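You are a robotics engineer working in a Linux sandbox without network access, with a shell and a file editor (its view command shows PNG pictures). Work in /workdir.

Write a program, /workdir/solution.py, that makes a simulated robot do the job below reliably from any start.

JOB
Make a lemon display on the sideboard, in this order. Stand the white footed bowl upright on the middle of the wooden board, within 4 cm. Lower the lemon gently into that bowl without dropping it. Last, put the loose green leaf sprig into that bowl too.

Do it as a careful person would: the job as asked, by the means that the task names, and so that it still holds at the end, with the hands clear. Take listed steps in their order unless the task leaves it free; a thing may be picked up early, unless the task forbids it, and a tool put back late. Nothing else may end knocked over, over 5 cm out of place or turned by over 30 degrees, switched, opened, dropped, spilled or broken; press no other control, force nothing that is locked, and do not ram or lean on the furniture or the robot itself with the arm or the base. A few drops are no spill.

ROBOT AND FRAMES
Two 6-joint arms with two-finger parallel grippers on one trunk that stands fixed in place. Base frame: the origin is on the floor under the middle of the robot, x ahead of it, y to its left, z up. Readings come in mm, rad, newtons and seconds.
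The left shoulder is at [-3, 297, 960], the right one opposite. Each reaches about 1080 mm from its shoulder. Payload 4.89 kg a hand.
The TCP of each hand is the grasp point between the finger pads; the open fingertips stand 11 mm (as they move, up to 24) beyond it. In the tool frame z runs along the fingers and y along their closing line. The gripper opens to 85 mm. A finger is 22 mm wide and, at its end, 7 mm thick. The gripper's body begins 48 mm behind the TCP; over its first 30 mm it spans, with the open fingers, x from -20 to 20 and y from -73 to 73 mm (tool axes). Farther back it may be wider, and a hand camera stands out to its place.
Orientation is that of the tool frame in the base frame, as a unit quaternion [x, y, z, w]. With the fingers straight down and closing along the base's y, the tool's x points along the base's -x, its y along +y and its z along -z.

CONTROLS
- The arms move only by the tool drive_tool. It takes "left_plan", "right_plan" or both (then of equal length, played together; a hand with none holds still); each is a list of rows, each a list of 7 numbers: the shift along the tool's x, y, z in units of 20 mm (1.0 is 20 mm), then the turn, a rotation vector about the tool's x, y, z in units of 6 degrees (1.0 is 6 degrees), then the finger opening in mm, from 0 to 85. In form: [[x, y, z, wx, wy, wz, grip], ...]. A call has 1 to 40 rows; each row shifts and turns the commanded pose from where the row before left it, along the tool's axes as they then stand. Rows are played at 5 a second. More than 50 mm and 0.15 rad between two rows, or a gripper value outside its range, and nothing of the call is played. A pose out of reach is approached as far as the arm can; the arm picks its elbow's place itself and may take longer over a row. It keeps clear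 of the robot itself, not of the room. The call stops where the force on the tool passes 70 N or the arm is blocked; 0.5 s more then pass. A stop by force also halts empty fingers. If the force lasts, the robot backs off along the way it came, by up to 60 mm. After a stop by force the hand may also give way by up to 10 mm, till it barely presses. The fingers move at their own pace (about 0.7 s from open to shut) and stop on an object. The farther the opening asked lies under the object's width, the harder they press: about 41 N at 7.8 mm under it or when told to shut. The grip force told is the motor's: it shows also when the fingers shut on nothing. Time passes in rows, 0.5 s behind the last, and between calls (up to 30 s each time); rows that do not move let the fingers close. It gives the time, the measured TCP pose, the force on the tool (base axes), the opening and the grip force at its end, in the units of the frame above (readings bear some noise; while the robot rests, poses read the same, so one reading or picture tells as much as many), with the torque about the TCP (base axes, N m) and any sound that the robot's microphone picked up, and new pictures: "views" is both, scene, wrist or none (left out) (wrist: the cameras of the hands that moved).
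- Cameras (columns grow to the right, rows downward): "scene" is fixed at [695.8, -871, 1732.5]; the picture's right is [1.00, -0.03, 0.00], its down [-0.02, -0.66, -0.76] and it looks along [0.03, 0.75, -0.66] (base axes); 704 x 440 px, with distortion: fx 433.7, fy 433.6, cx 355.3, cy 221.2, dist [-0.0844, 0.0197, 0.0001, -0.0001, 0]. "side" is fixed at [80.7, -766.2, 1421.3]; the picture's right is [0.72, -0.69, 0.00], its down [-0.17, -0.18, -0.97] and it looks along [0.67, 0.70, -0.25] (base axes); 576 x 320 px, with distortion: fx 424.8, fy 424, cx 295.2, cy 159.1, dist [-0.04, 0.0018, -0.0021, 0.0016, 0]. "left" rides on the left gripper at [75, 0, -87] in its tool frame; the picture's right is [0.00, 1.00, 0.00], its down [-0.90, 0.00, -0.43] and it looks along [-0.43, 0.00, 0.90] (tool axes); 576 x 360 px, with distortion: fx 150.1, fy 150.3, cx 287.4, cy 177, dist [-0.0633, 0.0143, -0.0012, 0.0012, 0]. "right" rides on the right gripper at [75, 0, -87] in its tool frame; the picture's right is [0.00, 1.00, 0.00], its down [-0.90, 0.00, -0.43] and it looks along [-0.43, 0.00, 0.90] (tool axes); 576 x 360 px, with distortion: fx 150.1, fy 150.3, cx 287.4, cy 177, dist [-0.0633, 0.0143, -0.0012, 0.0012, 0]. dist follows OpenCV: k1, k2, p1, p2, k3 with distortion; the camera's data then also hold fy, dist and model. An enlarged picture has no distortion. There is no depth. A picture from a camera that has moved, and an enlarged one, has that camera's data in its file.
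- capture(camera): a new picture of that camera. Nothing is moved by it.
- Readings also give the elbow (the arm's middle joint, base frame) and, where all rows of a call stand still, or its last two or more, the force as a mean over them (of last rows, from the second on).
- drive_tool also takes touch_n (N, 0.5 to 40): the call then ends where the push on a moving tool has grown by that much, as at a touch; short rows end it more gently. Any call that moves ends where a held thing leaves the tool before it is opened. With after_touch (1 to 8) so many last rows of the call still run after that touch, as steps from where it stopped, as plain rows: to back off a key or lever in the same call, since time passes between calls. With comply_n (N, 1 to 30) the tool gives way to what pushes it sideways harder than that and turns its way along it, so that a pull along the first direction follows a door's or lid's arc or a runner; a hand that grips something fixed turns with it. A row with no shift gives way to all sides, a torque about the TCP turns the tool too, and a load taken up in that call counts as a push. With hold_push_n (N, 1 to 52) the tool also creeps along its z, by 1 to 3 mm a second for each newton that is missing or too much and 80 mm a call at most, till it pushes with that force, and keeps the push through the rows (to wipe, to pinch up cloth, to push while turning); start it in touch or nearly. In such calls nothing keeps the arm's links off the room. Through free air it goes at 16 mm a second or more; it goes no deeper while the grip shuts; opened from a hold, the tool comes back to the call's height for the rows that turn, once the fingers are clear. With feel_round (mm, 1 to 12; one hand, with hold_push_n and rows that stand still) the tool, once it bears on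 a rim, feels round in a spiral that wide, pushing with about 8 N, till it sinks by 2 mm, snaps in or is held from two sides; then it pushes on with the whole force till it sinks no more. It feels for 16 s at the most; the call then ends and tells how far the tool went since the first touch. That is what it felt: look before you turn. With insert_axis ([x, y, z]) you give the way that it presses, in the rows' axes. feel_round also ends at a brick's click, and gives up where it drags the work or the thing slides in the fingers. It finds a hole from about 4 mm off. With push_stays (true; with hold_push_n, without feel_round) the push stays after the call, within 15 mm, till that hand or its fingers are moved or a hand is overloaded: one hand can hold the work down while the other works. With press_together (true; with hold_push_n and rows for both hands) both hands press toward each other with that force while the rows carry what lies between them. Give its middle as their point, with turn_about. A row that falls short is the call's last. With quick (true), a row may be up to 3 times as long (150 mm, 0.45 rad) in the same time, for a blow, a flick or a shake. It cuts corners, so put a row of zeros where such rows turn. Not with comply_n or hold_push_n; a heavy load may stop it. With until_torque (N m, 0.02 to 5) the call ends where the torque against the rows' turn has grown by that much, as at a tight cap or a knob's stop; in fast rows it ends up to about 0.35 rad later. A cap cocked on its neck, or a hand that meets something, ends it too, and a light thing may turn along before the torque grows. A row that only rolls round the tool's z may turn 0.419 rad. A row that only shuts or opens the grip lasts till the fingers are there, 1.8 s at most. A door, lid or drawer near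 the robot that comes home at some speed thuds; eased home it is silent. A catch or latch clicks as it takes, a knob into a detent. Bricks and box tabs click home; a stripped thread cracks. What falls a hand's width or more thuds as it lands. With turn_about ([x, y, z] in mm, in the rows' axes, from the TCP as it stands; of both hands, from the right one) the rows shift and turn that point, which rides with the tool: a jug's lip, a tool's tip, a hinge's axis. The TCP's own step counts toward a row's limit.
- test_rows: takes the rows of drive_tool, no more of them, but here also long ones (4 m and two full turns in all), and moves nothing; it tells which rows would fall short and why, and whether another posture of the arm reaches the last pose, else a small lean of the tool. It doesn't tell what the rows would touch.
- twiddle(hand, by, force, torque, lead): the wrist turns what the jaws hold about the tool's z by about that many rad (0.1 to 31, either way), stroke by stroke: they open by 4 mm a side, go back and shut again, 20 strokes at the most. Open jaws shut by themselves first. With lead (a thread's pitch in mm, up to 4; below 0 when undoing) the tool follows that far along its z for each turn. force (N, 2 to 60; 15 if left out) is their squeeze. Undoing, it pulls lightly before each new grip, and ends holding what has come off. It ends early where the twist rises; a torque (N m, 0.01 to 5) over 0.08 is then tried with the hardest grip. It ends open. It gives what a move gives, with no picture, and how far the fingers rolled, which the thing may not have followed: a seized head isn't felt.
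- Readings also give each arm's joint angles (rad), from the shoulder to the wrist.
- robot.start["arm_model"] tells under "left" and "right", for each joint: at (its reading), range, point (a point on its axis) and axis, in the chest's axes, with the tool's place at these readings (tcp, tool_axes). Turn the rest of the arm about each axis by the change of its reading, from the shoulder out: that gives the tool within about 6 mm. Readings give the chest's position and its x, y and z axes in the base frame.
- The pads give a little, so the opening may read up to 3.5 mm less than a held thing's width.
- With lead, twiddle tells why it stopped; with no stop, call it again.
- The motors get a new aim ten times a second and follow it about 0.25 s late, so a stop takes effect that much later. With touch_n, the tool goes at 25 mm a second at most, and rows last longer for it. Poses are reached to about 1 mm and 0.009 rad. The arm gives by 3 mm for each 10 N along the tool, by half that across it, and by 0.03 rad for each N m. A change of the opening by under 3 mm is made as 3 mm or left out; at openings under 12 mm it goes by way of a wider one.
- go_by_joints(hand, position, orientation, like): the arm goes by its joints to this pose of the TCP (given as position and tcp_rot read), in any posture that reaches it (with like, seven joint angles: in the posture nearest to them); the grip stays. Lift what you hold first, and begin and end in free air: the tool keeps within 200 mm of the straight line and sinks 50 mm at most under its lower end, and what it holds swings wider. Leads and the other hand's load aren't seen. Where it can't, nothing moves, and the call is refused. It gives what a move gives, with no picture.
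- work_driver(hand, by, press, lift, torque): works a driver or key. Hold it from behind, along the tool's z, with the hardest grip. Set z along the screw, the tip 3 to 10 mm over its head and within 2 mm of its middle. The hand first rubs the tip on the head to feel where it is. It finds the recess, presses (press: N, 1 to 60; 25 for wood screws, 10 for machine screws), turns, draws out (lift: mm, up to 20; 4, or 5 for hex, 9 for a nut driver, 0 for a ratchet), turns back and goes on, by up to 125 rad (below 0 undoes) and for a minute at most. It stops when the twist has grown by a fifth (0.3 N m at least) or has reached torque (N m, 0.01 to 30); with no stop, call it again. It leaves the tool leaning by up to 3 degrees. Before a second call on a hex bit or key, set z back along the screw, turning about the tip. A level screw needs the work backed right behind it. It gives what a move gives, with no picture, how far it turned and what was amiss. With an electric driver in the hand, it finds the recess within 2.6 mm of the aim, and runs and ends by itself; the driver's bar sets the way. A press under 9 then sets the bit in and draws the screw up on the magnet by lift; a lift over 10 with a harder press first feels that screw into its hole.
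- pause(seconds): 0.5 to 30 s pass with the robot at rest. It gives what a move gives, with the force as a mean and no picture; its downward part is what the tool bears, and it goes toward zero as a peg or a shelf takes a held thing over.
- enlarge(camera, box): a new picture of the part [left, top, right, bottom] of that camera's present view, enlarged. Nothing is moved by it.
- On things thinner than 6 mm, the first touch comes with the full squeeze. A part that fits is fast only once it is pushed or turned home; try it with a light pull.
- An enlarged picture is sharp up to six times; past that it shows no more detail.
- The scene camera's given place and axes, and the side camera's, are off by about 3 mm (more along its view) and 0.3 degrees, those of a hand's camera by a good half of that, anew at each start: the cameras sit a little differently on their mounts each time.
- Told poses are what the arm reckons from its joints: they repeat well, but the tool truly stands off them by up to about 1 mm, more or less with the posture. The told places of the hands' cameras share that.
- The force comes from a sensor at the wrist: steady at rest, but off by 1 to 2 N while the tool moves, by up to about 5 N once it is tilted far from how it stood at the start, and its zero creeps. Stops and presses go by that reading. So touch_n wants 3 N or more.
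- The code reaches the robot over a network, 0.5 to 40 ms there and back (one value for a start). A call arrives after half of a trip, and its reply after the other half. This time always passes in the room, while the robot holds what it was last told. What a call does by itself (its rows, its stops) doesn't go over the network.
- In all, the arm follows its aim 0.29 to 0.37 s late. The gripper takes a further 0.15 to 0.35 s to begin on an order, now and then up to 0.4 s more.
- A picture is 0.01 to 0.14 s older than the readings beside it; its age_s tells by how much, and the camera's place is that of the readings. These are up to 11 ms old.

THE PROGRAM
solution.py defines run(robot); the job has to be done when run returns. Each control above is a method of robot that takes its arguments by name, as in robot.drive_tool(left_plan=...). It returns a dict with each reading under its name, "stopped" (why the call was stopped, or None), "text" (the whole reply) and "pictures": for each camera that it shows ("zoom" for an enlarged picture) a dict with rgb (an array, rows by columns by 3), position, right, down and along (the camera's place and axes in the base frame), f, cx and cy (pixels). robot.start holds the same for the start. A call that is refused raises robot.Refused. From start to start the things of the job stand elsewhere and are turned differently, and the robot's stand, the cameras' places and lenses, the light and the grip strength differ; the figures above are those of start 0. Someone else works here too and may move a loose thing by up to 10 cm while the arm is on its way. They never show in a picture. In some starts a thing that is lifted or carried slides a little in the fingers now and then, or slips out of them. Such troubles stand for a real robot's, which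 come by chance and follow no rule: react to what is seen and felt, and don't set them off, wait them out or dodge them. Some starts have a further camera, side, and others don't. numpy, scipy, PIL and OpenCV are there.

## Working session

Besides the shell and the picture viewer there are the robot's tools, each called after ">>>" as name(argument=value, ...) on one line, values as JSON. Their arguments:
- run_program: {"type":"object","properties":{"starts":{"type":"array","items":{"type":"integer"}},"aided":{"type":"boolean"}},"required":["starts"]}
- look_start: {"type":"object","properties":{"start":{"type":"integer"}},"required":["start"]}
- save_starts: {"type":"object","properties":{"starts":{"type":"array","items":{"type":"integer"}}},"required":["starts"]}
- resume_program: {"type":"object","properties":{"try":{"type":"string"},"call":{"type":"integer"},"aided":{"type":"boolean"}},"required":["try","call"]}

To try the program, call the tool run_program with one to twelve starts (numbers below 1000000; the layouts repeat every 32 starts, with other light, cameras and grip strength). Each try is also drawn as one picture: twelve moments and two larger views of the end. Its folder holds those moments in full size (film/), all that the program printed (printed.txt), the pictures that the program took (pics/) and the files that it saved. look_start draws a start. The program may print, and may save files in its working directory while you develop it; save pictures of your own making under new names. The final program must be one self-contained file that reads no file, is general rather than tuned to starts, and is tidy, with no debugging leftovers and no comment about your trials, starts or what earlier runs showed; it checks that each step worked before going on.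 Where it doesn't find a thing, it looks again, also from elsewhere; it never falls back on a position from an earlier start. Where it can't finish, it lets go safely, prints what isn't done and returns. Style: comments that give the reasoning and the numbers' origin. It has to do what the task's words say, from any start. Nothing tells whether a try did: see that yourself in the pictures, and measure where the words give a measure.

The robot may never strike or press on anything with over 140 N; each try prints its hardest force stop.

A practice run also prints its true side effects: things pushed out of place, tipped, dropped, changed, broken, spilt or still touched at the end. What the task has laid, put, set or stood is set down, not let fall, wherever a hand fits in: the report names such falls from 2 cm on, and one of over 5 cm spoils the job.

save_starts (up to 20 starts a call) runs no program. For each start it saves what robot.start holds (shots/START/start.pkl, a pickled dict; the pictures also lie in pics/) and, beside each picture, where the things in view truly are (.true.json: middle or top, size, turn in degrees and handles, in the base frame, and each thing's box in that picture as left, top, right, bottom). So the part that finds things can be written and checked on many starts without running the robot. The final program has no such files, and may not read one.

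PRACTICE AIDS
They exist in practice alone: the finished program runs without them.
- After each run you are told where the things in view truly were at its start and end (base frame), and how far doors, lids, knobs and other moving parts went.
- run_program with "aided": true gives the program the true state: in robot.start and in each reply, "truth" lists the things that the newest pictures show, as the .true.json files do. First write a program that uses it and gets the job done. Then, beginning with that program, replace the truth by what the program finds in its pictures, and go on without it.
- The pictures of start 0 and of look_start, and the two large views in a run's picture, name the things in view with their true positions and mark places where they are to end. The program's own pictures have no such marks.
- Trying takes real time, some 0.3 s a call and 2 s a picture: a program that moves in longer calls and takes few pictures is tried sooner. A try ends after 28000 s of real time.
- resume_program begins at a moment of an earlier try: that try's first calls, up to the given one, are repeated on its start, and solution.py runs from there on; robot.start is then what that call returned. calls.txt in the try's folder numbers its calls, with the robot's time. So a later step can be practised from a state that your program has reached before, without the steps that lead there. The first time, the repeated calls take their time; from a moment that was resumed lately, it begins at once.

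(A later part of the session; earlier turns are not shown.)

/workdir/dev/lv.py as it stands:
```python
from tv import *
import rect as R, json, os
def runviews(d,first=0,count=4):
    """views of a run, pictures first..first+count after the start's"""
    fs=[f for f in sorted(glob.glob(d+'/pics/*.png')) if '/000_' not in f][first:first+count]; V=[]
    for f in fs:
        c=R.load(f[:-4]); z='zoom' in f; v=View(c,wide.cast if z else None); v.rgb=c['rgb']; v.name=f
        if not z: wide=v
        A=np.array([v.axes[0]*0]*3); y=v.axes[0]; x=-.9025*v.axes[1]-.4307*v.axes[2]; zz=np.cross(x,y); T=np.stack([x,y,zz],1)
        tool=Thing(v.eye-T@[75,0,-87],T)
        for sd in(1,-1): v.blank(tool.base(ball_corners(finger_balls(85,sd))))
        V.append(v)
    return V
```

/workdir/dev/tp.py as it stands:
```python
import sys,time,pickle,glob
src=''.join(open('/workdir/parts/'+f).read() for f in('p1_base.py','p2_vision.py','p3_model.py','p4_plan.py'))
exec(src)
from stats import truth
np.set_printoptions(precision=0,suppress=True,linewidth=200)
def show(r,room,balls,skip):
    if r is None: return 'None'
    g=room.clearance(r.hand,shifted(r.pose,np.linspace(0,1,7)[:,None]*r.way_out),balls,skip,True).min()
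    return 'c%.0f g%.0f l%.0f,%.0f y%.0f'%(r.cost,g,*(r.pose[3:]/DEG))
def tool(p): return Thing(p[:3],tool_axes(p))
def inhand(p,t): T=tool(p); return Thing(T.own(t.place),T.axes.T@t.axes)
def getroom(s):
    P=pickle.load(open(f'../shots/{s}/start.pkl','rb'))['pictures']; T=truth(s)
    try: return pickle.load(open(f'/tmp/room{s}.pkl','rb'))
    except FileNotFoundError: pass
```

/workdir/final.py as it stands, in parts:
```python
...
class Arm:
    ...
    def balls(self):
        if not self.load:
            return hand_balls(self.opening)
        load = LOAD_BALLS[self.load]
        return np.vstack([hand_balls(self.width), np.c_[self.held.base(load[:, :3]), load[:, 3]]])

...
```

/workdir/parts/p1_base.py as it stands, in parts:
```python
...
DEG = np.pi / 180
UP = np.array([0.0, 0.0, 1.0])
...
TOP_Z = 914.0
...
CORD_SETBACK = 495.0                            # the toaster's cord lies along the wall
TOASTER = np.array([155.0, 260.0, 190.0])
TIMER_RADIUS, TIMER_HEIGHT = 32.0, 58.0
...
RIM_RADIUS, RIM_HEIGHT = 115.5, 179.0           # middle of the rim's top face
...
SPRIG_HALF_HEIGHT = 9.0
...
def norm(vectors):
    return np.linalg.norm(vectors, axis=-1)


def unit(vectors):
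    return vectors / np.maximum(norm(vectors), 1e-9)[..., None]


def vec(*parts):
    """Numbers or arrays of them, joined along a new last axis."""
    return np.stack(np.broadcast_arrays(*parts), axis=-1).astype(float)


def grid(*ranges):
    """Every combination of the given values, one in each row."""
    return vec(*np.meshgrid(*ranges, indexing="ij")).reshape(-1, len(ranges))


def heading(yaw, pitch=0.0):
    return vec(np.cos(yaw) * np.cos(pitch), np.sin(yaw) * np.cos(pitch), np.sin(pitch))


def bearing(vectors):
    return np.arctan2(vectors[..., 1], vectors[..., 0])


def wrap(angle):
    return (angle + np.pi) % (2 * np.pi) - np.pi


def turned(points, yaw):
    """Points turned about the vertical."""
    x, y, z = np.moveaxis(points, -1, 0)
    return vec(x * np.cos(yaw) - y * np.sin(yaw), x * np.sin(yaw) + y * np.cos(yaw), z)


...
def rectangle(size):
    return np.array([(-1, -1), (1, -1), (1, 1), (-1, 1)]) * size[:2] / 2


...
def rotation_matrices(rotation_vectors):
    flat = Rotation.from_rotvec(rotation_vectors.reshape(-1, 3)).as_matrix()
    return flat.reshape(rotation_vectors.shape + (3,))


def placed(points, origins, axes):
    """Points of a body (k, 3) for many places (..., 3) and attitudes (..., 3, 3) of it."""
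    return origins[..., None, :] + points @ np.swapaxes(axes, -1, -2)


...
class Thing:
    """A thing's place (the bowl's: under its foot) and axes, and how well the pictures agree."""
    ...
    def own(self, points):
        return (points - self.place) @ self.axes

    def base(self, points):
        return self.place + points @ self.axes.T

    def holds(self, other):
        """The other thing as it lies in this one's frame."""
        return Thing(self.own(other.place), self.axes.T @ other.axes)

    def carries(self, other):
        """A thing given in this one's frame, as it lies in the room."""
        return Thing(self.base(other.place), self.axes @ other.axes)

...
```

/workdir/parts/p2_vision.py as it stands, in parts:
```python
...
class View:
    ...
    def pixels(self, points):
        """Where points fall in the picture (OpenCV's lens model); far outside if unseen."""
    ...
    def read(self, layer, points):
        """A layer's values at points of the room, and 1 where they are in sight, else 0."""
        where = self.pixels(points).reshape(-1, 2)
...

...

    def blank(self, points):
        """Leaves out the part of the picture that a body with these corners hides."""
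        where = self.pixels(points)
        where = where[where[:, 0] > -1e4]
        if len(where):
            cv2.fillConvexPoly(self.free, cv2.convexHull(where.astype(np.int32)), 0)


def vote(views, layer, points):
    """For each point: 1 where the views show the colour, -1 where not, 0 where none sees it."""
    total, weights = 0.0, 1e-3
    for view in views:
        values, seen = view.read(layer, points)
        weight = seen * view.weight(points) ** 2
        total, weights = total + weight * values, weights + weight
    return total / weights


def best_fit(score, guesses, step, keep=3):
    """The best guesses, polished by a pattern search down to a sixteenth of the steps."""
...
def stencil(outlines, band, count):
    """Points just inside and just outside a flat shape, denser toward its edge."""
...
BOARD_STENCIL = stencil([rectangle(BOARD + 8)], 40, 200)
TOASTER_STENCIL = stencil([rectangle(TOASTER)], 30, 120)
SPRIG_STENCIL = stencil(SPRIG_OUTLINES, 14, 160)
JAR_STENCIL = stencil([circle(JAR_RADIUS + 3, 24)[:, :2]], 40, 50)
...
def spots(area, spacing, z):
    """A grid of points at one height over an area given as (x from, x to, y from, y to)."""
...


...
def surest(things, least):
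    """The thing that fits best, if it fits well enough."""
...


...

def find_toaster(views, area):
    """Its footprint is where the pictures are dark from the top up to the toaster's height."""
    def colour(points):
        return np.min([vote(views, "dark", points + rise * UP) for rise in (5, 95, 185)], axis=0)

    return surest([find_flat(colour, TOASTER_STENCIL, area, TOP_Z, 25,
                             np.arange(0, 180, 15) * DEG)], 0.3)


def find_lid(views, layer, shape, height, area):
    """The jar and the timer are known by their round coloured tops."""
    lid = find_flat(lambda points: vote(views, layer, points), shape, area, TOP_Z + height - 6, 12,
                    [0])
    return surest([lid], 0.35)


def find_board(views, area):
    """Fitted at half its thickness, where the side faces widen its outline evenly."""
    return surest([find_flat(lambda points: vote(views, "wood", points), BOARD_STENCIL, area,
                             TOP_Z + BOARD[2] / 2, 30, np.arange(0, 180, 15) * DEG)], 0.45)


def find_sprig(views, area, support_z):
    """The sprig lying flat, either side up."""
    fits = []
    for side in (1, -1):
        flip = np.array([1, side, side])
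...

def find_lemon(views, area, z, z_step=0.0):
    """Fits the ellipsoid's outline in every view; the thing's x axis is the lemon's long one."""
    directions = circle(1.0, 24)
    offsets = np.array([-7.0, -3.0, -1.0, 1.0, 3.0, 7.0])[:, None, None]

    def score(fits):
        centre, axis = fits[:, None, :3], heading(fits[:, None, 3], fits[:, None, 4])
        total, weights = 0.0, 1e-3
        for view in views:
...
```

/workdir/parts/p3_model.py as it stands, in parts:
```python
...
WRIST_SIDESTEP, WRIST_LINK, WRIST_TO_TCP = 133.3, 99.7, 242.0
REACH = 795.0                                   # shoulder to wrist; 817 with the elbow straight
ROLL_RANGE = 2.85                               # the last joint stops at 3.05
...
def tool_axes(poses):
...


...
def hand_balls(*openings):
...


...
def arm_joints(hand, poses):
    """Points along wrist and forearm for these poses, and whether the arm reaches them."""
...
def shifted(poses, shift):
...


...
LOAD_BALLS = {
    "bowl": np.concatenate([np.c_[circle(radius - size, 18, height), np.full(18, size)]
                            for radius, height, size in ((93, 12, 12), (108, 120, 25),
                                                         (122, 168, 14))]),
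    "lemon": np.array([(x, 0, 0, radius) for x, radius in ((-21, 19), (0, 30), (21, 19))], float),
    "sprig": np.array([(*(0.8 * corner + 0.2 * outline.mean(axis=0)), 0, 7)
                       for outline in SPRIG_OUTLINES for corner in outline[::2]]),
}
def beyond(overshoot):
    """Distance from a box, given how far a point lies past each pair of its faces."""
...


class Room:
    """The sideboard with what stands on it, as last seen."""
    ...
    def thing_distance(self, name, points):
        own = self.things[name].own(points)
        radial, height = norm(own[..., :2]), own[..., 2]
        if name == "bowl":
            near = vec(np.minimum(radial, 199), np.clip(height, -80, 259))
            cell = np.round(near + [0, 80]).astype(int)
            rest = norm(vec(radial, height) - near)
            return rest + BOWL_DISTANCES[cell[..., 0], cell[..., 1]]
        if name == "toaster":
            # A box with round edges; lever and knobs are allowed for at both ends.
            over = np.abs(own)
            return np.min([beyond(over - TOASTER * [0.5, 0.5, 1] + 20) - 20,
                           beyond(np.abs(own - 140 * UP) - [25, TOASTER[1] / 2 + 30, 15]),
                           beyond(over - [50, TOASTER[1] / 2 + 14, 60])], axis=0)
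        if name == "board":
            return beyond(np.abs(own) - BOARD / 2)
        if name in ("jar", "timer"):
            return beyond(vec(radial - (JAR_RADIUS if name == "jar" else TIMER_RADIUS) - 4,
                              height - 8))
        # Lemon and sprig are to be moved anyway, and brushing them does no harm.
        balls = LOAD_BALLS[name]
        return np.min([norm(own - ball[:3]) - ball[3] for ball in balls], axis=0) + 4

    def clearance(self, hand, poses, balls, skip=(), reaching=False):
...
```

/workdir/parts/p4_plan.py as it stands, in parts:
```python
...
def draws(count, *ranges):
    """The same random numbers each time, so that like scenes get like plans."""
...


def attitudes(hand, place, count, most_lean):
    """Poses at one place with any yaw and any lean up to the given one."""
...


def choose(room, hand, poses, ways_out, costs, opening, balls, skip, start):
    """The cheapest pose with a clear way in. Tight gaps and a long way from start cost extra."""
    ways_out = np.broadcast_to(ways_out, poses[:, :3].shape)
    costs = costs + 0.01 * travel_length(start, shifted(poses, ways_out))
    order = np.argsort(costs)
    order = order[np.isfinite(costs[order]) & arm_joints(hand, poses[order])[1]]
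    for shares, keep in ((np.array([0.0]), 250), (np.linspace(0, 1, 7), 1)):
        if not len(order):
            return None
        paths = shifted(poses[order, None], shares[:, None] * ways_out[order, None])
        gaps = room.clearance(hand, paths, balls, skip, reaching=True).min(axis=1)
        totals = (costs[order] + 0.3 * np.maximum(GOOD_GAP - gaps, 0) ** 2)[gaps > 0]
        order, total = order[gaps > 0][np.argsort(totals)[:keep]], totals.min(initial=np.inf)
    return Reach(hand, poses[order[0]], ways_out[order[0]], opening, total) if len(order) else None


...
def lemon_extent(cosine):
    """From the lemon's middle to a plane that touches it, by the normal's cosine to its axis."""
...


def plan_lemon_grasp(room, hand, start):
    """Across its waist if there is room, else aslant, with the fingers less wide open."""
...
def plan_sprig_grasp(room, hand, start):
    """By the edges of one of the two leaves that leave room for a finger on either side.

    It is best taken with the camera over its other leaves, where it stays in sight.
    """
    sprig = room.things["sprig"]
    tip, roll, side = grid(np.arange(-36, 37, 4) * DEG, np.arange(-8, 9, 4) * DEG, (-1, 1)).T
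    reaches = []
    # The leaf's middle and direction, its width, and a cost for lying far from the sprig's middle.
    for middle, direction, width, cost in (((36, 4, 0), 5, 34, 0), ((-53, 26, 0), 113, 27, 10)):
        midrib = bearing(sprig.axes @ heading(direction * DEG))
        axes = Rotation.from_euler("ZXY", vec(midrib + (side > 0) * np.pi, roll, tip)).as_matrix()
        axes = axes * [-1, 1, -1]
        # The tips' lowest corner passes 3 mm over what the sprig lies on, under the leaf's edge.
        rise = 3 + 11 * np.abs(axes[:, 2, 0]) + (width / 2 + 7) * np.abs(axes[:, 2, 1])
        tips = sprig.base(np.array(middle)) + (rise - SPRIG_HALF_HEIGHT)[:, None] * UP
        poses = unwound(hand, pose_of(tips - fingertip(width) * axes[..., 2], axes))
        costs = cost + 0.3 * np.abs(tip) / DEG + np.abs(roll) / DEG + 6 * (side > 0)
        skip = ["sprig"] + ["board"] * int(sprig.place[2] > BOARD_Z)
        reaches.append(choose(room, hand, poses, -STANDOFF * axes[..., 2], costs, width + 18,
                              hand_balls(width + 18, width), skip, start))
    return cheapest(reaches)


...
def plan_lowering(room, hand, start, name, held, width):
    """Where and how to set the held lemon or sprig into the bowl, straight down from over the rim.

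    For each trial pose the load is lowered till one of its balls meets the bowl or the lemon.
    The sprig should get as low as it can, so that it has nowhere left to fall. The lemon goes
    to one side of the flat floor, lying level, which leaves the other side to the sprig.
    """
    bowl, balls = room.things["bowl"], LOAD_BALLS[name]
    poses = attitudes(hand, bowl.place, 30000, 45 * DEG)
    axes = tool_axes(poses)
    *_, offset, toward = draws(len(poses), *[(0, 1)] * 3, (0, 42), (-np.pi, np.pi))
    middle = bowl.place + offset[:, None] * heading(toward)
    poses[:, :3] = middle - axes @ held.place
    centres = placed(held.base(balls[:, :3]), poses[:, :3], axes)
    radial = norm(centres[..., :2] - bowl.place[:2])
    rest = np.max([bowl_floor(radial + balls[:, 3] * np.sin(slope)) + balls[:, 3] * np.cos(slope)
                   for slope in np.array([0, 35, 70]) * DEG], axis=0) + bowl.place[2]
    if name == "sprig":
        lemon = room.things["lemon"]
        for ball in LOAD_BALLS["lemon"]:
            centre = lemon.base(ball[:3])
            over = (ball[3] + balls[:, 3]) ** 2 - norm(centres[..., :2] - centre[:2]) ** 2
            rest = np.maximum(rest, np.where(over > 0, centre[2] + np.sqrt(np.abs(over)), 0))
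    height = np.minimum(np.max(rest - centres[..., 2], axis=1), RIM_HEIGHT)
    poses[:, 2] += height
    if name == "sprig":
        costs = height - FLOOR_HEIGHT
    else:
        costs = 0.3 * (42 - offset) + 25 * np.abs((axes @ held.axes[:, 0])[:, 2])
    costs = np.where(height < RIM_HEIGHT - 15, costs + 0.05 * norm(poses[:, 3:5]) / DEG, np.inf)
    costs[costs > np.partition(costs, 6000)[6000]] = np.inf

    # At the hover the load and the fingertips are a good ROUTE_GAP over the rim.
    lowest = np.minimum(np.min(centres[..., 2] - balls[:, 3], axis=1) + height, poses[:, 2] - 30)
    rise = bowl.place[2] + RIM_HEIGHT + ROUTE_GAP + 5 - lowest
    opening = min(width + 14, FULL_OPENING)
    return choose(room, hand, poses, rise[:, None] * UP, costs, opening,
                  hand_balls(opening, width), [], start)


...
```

View /workdir/v.png

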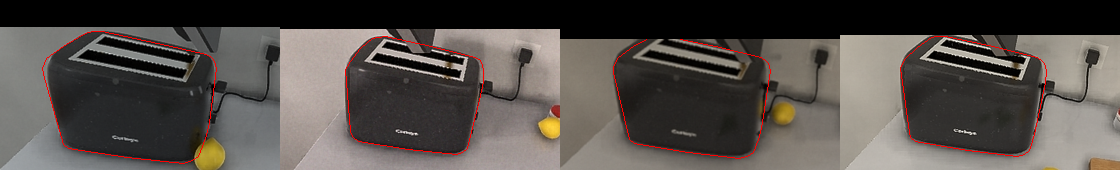

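```bash
cd /workdir/parts && python3 - <<'E'
s=open('p1_base.py').read()
s=s.replace("TOASTER = np.array([155.0, 260.0, 190.0])","TOASTER = np.array([162.0, 260.0, 191.0])\nTOASTER_CORNER, TOASTER_SHOULDER = 42.0, 25.0   # radii of its upright and of its top edges")
open('p1_base.py','w').write(s)
s=open('p2_vision.py').read()
s=s.replace("TOASTER_STENCIL = stencil([rectangle(TOASTER)], 30, 120)\n","")
a=s.index("def find_toaster("); b=s.index("def find_lid(")
s=s[:a]+'''def find_toaster(views, area):
    """It stands where the pictures are dark from the top up; its outline then places it exactly."""
    seeds = spots(area, 15, TOP_Z)
    seeds = seeds[vote(views, "dark", seeds[:, None] + np.outer((10, 95, 180), UP)).min(axis=1) > 0]
    if len(seeds) * 15 ** 2 < 0.3 * TOASTER[0] * TOASTER[1]:
        return None
    directions = heading((np.arange(16) + 0.5) * np.pi / 8)
    corners = np.sign(directions) * (TOASTER / 2 - TOASTER_CORNER)
    body = np.concatenate([
        corners + (TOASTER_CORNER - inset * TOASTER_SHOULDER) * directions + height * UP
        for inset, height in ((0, 3), (0, TOASTER[2] - TOASTER_SHOULDER),
                              (0.3, TOASTER[2] - 0.3 * TOASTER_SHOULDER), (1, TOASTER[2]))])
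    # A lemon in front of it counts neither for nor against.
    votes = [(view.layers["dark"] + (view.layers["yellow"] + 1) / 2) * view.free for view in views]

    def score(fits):
        bodies = fits[:, None, :3] + turned(body, fits[:, 3:])
        return np.array([sum(image[view.covered(points)].sum() for view, image in zip(views, votes))
                         for points in bodies])

    guesses = vec(*np.median(seeds, axis=0), np.arange(0, 180, 20) * DEG)
    fit, _ = best_fit(score, guesses, (12, 12, 0, 0.12), keep=1)
    return Thing(fit[:3], rotation_matrices(fit[3] * UP))


'''+s[b:]
a=s.index("    def blank(self"); b=s.index("def vote(")
s=s[:a]+'''    def covered(self, corners):
        """The pixels that a convex body with these corners covers."""
        where = self.pixels(corners)
        where = np.round(16 * where[where[:, 0] > -1e4]).astype(np.int32)
        mask = np.zeros(self.free.shape, np.uint8)
        if len(where):
            cv2.fillConvexPoly(mask, cv2.convexHull(where), 1, shift=4)
        return mask.view(bool)

    def blank(self, corners):
        """Leaves out what such a body hides."""
        self.free[self.covered(corners)] = 0


'''+s[b:]
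s=s.replace('''def find_lemon(''','''def find_held_sprig(views, sprig, tool, grip):
    """The sprig as it sits in the fingers: it may turn about the grip and slide along the pads."""
    shape = tool.own(sprig.base(SPRIG_STENCIL)) - grip

    def score(fits):
        points = placed(shape.reshape(-1, 3), grip + fits[:, :3], rotation_matrices(fits[:, 3:]))
        votes = vote(views, "green", tool.base(points)).reshape(len(fits), 2, -1)
        return (votes[:, 0].mean(axis=1) - votes[:, 1].mean(axis=1)) / 2 - 0.1 * norm(fits[:, 3:])

    guesses = grid((-8, 0, 8), [0], (0, 6), [0], np.arange(-60, 61, 10) * DEG, (-0.2, 0, 0.2))
    fit, mark = best_fit(score, guesses, (3, 0, 3, 0.06, 0.08, 0.06))
    swing, held = rotation_matrices(fit[3:]), tool.holds(sprig)
    held = Thing(grip + fit[:3] + swing @ (held.place - grip), swing @ held.axes, mark)
    return surest([held], 0.3)


def find_lemon(''')
open('p2_vision.py','w').write(s)

s=open('p3_model.py').read()
a=s.index("            # A box with round edges;"); b=s.index('        if name == "board":')
s=s[:a]+'''            # Its lever stands out by 24 mm and its knobs by 12; both ends are given them.
            plan = beyond(np.abs(own[..., :2]) - TOASTER[:2] / 2 + TOASTER_CORNER) - TOASTER_CORNER
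            return np.min([beyond(vec(plan, height - TOASTER[2]) + 15) - 15,
                           beyond(np.abs(own - 140 * UP) - [22, TOASTER[1] / 2 + 24, 15]),
                           beyond(np.abs(own) - [48, TOASTER[1] / 2 + 12, 56])], axis=0)
'''+s[b:]
s=s.replace('''    "sprig": np.array([(*(0.8 * corner + 0.2 * outline.mean(axis=0)), 0, 7)
                       for outline in SPRIG_OUTLINES for corner in outline[::2]]),''','''    "sprig": np.array([(*(corner + 4 * unit(leaf.mean(axis=0) - corner)), 0, 7)
                       for leaf in SPRIG_OUTLINES for corner in (*leaf, leaf.mean(axis=0))]),''')
s=s.replace('''        balls = LOAD_BALLS[name]
        return np.min([norm(own - ball[:3]) - ball[3] for ball in balls], axis=0) + 4
''','''        if name == "lemon":
            return np.min([norm(own - ball[:3]) - ball[3] for ball in LOAD_BALLS[name]], axis=0) + 2
        return beyond(vec(norm(own[..., :2] / [66, 54]) * 58 - 58, height - SPRIG_HALF_HEIGHT)) + 8
''')
s=s.replace("REACH = 795.0 ","REACH = 800.0 ")
open('p3_model.py','w').write(s)

s=open('p4_plan.py').read()
s=s.replace("((-53, 26, 0), 113, 27, 10)","((-53, 26, 0), 104, 25, 12)")
a=s.index("    poses = attitudes(hand, bowl.place, 30000"); b=s.index("    centres = placed(held.base")
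s=s[:a]+'''    poses = attitudes(hand, bowl.place, 60000, 50 * DEG)
    *_, offset, toward = draws(len(poses), *[(0, 1)] * 3, (0, 42), (-np.pi, np.pi))
    poses[:, :3] += offset[:, None] * heading(toward) - tool_axes(poses) @ held.place
    reached = np.flatnonzero(arm_joints(hand, shifted(poses, (RIM_HEIGHT + 45) * UP))[1])[:12000]
    poses, offset = poses[reached], offset[reached]
    axes = tool_axes(poses)
'''+s[b:]
s=s.replace("    costs[costs > np.partition(costs, 6000)[6000]] = np.inf\n","")
s=s.replace("over = (ball[3] + balls[:, 3]) ** 2","over = (ball[3] + balls[:, 3] + 3) ** 2")
s=s.replace("    order = order[np.isfinite(costs[order]) & arm_joints(hand, poses[order])[1]]\n","    order = order[np.isfinite(costs[order]) & arm_joints(hand, poses[order])[1]][:6000]\n")
open('p4_plan.py','w').write(s)
E
cat > /tmp/l.py <<'E'
import sys; sys.path.insert(0,'/workdir/dev')
from tp import *
import lv
def load(f):
    fr,T=pickle.load(open(f,'rb')); room=Room(); room.front=fr; room.things.update({k:Thing(*v) for k,v in T.items()}); return room
start=np.array([600,380,1370,30*DEG,-18*DEG,0])
for s in (2,28,25,14,19,24,7,11,16):
    d=f'../runs/013_start{s}'; room=load(sorted(glob.glob(d+'/room*.pkl'))[1]); t=time.time()
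    to=room.things['toaster']=find_toaster(lv.runviews(d),room.area); t=time.time()-t
    r=plan_lemon_grasp(room,'left',start)
    print(s,to.place[:2],round(wrap(2*bearing(to.axes[:,0]))/2/DEG),'t%.1f'%t,r and (r.opening,round(2*lemon_extent(tool_axes(r.pose)[:,1]@room.things['lemon'].axes[:,0]))),r and show(r,room,hand_balls(r.opening,56),['lemon']))
print('lowering')
for bx,by in((760,0),(885,-26),(832,-93),(866,-125),(818,-172)):
    room=Room(); room.front=650; room.things['bowl']=Thing(np.array([bx,by,936.]),np.eye(3))
    p=np.array([800,300,944,0,0,0.]); held=inhand(p,Thing(p[:3],np.eye(3)))
    r=plan_lowering(room,'left',start,'lemon',held,56); o=[show(r,room,hand_balls(70,56),[])]
    if r:
      L=room.things['lemon']=tool(r.pose).carries(held); o.append(L.place[:2]-[bx,by])
      for tip in(0,-20,20):
        p=np.array([836,304,940,tip*DEG,0,0.]); held=inhand(p,Thing(np.array([800,300,923.]),np.eye(3)))
        r=plan_lowering(room,'left',start,'sprig',held,34); o.append('| '+show(r,room,hand_balls(48,34),[])+(' h%.0f'%(tool(r.pose).base(held.place)[2]-1029.5) if r else ''))
    print(bx,by,*o)
E
cd ../dev; python3 /tmp/l.py
```

```text
import 0.16
2 [1000.  589.] -1 t0.5 None None
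28 [996. 589.] -1 t0.5 (85, 68) c56 g4 l22,25 y76
25 [948. 582.] -1 t0.4 (85, 63) c16 g11 l19,19 y52
14 [946. 532.] -2 t0.4 (85, 60) c11 g11 l43,24 y27
19 [946. 540.] 0 t0.4 (85, 63) c14 g10 l35,1 y2
24 [950. 587.] 1 t0.4 (85, 60) c8 g16 l15,7 y27
7 [901. 490.] 0 t0.5 (85, 60) c10 g12 l11,11 y55
11 [996. 486.] 0 t0.5 (85, 60) c11 g13 l36,-18 y-26
16 [949. 595.] 0 t0.5 (85, 59) c7 g19 l2,-13 y-87
lowering
760 0 c10 g9 l4,-0 y-38 [-27.  28.] | c41 g16 l15,-41 y-119 h32 | c38 g18 l19,-14 y-107 h30 | c43 g13 l34,-19 y28 h36
885 -26 c30 g14 l28,-39 y124 [ 13. -35.] | c56 g11 l22,-28 y-86 h48 | c53 g15 l30,-21 y-78 h45 | c67 g14 l33,-15 y34 h60
832 -93 c29 g11 l16,-42 y104 [  1. -35.] | c56 g11 l22,-28 y-86 h48 | c52 g9 l20,-26 y-100 h40 | c66 g10 l27,-18 y35 h58
866 -125 c54 g2 l31,-15 y-31 [-23.  21.] | None | c99 g4 l25,-17 y-186 h70 | c80 g10 l36,-22 y-58 h70
818 -172 c45 g3 l29,-13 y-46 [-11.  38.] | c77 g15 l43,-11 y-52 h69 | c85 g7 l23,-14 y134 h68 | c78 g15 l39,-18 y-73 h70
```

```bash
cd /workdir && cat parts/p1_base.py && cat build.sh && cat dev/debug.py
```

```text
"""Lemon display: the bowl onto the board, then the lemon and the leaf sprig into the bowl.

Lengths are in mm and angles in rad, in the base frame. Things are found by fitting their shapes
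to the hand cameras' pictures. Grasps, set-down poses and routes are drawn at random and kept only
where a model of the arm clears a model of the room. The job is a loop that looks at the
sideboard and does the first step that is not done, so a thing that was moved or lost is simply
found and fetched again.
"""
import itertools
from dataclasses import dataclass

import cv2
import numpy as np
from scipy.spatial.transform import Rotation

DEG = np.pi / 180
UP = np.array([0.0, 0.0, 1.0])
HANDS = ("left", "right")

# Sizes of the furniture and of the things, measured by triangulation with the hand cameras.
# No place is assumed: distances across the sideboard count from its front edge, which is seen.
TOP_Z = 914.0
TOP_THICKNESS = 40.0
TOP_DEPTH = 550.0
SHELF_SETBACK = 250.0
SHELF_Z = (1368.0, 1415.0)
BRACKET = ((360.0, 1368.0), (540.0, 1160.0))    # ends of a shelf bracket's strut: setback, z
CORD_SETBACK = 495.0                            # the toaster's cord lies along the wall
TOASTER = np.array([162.0, 260.0, 191.0])
TOASTER_CORNER, TOASTER_SHOULDER = 42.0, 25.0   # radii of its upright and of its top edges
TIMER_RADIUS, TIMER_HEIGHT = 32.0, 58.0
JAR_RADIUS, JAR_HEIGHT = 53.0, 178.0
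BOARD = np.array([360.0, 245.0, 22.0])
BOARD_Z = TOP_Z + BOARD[2]

# Half section of the bowl (radius, height over its foot): up the outside and down the inside.
BOWL_SECTION = np.array([(-50, 0), (91, 0), (91, 12), (56, 38), (52, 70), (80, 87), (102, 110),
                         (120, 181), (114, 181), (97, 122), (88, 109), (81, 103), (74, 98),
                         (66, 93.5), (-50, 93.5)])
FOOT_RADIUS = 91.0
RIM_RADIUS, RIM_HEIGHT = 115.5, 179.0           # middle of the rim's top face
FLOOR_HEIGHT = 93.5
WALL_LEAN = 14 * DEG
BOWL_WEIGHT = 13.0                              # N

# The lemon is an ellipsoid with a small nipple at either end.
LEMON_RADIUS, LEMON_HALF_LENGTH, LEMON_NIPPLE = 29.7, 36.0, 4.0

# The sprig's four leaves and its stalk from above; x runs along the stalk toward the end leaf.
SPRIG_OUTLINES = [np.array(outline, float) for outline in (
    [(-3, 0), (9, 11), (17, 18), (24, 20), (39, 20), (53, 15), (67, 6), (46, -10), (27, -14),
     (9, -9)],
    [(-13, 1), (-17, 12), (-15, 28), (-4, 43), (21, 53), (21, 37), (12, 12), (0, 3)],
    [(-25, 1), (-29, -13), (-26, -29), (-12, -43), (14, -54), (14, -40), (11, -27), (2, -9),
     (-13, -1)],
    [(-42, 1), (-53, 6), (-64, 16), (-68, 31), (-63, 51), (-47, 42), (-39, 27), (-38, 12)],
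    [(-56, -1), (-56, 3), (-3, 2), (-3, -2)])]
SPRIG_HALF_HEIGHT = 9.0


# ---------------------------------------------------------------------------------- geometry

def norm(vectors):
    return np.linalg.norm(vectors, axis=-1)


def unit(vectors):
    return vectors / np.maximum(norm(vectors), 1e-9)[..., None]


def vec(*parts):
    """Numbers or arrays of them, joined along a new last axis."""
    return np.stack(np.broadcast_arrays(*parts), axis=-1).astype(float)


def grid(*ranges):
    """Every combination of the given values, one in each row."""
    return vec(*np.meshgrid(*ranges, indexing="ij")).reshape(-1, len(ranges))


def heading(yaw, pitch=0.0):
    return vec(np.cos(yaw) * np.cos(pitch), np.sin(yaw) * np.cos(pitch), np.sin(pitch))


def bearing(vectors):
    return np.arctan2(vectors[..., 1], vectors[..., 0])


def wrap(angle):
    return (angle + np.pi) % (2 * np.pi) - np.pi


def turned(points, yaw):
    """Points turned about the vertical."""
    x, y, z = np.moveaxis(points, -1, 0)
    return vec(x * np.cos(yaw) - y * np.sin(yaw), x * np.sin(yaw) + y * np.cos(yaw), z)


def circle(radius, count, height=0.0):
    return radius * heading(np.arange(count) * 2 * np.pi / count) + height * UP


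def rectangle(size):
    return np.array([(-1, -1), (1, -1), (1, 1), (-1, 1)]) * size[:2] / 2


def outline_distance(points, outline):
    """Distance of plane points from a polygon, negative inside it."""
    distance = np.full(points.shape[:-1], np.inf)
    inside = np.zeros(points.shape[:-1], bool)
    for start, end in zip(outline, np.roll(outline, -1, axis=0)):
        edge, offset = end - start, points - start
        share = np.clip(offset @ edge / (edge @ edge), 0, 1)
        distance = np.minimum(distance, norm(offset - share[..., None] * edge))
        if edge[1]:
            level = offset[..., 1] / edge[1]
            beside = (start[1] > points[..., 1]) != (end[1] > points[..., 1])
            inside ^= beside & (offset[..., 0] < level * edge[0])
    return np.where(inside, -distance, distance)


def rotation_matrices(rotation_vectors):
    flat = Rotation.from_rotvec(rotation_vectors.reshape(-1, 3)).as_matrix()
    return flat.reshape(rotation_vectors.shape + (3,))


def placed(points, origins, axes):
    """Points of a body (k, 3) for many places (..., 3) and attitudes (..., 3, 3) of it."""
    return origins[..., None, :] + points @ np.swapaxes(axes, -1, -2)


@dataclass
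class Thing:
    """A thing's place (the bowl's: under its foot) and axes, and how well the pictures agree."""
    place: np.ndarray
    axes: np.ndarray
    mark: float = 1.0

    def own(self, points):
        return (points - self.place) @ self.axes

    def base(self, points):
        return self.place + points @ self.axes.T

    def holds(self, other):
        """The other thing as it lies in this one's frame."""
        return Thing(self.own(other.place), self.axes.T @ other.axes)

    def carries(self, other):
        """A thing given in this one's frame, as it lies in the room."""
        return Thing(self.base(other.place), self.axes @ other.axes)

    @property
    def tilt(self):
        return np.arccos(min(self.axes[2, 2], 1.0))

#!/bin/bash
cd /workdir; cat parts/p?_*.py > final.py
if [ "$1" = final ]; then cp final.py solution.py; else cat final.py dev/debug.py > solution.py; fi
python3 -c "import ast;ast.parse(open('solution.py').read())" && wc -l final.py


# ==== DEBUG (development only)
import pickle as _pk, time as _time, traceback as _tb
np.set_printoptions(precision=0, suppress=True, linewidth=200)
_S = dict(truth={}, n=0, log=open('log.txt', 'w'), t=0, all=[])
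_N = {'footed bowl': 'bowl', 'chopping board': 'board', 'lemon': 'lemon', 'leaf sprig': 'sprig'}
def _log(*a): print('%5.1f' % _S['t'], *a, file=_S['log'], flush=True)
class _Spy:
    def __init__(s, r): s.r = r; s.start = r.start; s.Refused = r.Refused; s.see(r.start)
    def see(s, rep):
        _S['t'] = rep.get('time', _S['t'])
        for t in rep.get('truth') or []:
            if t['name'] in _N: _S['truth'][_N[t['name']]] = t
    def __getattr__(s, k):
        def f(**kw):
            rep = getattr(s.r, k)(**kw); s.see(rep); _S['n'] += 1; _S['all'].append((k, {a: b for a, b in rep.items() if a not in ('pictures', 'text')}))
            if k == 'drive_tool':
                h = 'left' if 'left_plan' in kw else 'right'
                _log('  #%d' % _S['n'], h[0], len(kw[h + '_plan']), kw.get('touch_n', ''), np.array(rep[h + '_position']), 'F', np.array(rep[h + '_ft_force']), 'w', rep[h + '_gripper_width'], rep[h + '_finger_force'], (rep['stopped'] or '').replace('the force on the tool changed by as much as was asked', 'TOUCH').split(';')[0][:110], [l for l in rep['text'].split('\n') if 'sound' in l or 'short' in l] or '')
            if k == 'pause': _log('  #%d' % _S['n'], 'weigh', rep['left_mean force'][2], rep['right_mean force'][2])
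            return rep
        return f
def _err(name, th):
    if th is None: return 'None'
    t = _S['truth'].get(name); o = '%s m%.2f' % (th.place, th.mark)
    if t:
        p = th.base(91 * UP) if name == 'bowl' else th.place
        o += ' err %s' % (p - np.array(t.get('centre') or t['top']))
        if name == 'bowl': o += ' tilt %.1f/%s' % (th.tilt / DEG, t['tilt'])
    return o
def _wrap(cls, name, after):
    f = getattr(cls, name) if cls else globals()[name]
    def g(*a, **k):
        t = _time.process_time(); r = f(*a, **k); after(r, _time.process_time() - t, *a); return r
    setattr(cls, name, g) if cls else globals().__setitem__(name, g)
    return g
_wrap(Job, 'find', lambda r, t, s, name, *a: _log('find', name, _err(name, r), 't%.1f' % t))
_wrap(None, 'find_board', lambda r, t, *a: _log('board', _err('board', r)))
_wrap(None, 'find_held_bowl', lambda r, t, v, b, g: _log('held', _err('bowl', r), '| guess', _err('bowl', b), 't%.1f' % t))
_wrap(Job, 'look_into_bowl', lambda r, t, s, *a: _log('inside', s.in_bowl, _err('lemon', s.things.get('lemon'))))
def _rooms(r, t, s):
    _log('room', s.room.front, {k: (v.place[:2].round().tolist(), round(float(v.mark), 2)) for k, v in s.things.items() if k in ('toaster', 'jar', 'timer')})
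    _pk.dump((s.room.front, {k: (v.place, v.axes) for k, v in s.things.items()}), open('room%03d.pkl' % _S['n'], 'wb'))
_wrap(Job, 'survey', _rooms)
def _reach(r, t, room, hand, poses, ways, costs, opening, balls, skip, start):
    if r: _log('plan', r.pose[:3], r.pose[3:] / DEG, 'open', round(opening), 'cost %.0f gap %.0f t%.1f' % (r.cost, room.clearance(hand, shifted(r.pose, np.linspace(0, 1, 7)[:, None] * r.way_out), balls, skip, True).min(), t))
_wrap(None, 'choose', _reach)
_ti = Trouble.__init__
Trouble.__init__ = lambda s, m: (_ti(s, m), _log('TROUBLE', m))[0]
def run(robot):
    try: Job(_Spy(robot)).work()
    finally: _pk.dump(_S['all'], open('all.pkl', 'wb'))
    print('time', _S['t'], 'calls', _S['n'])
```

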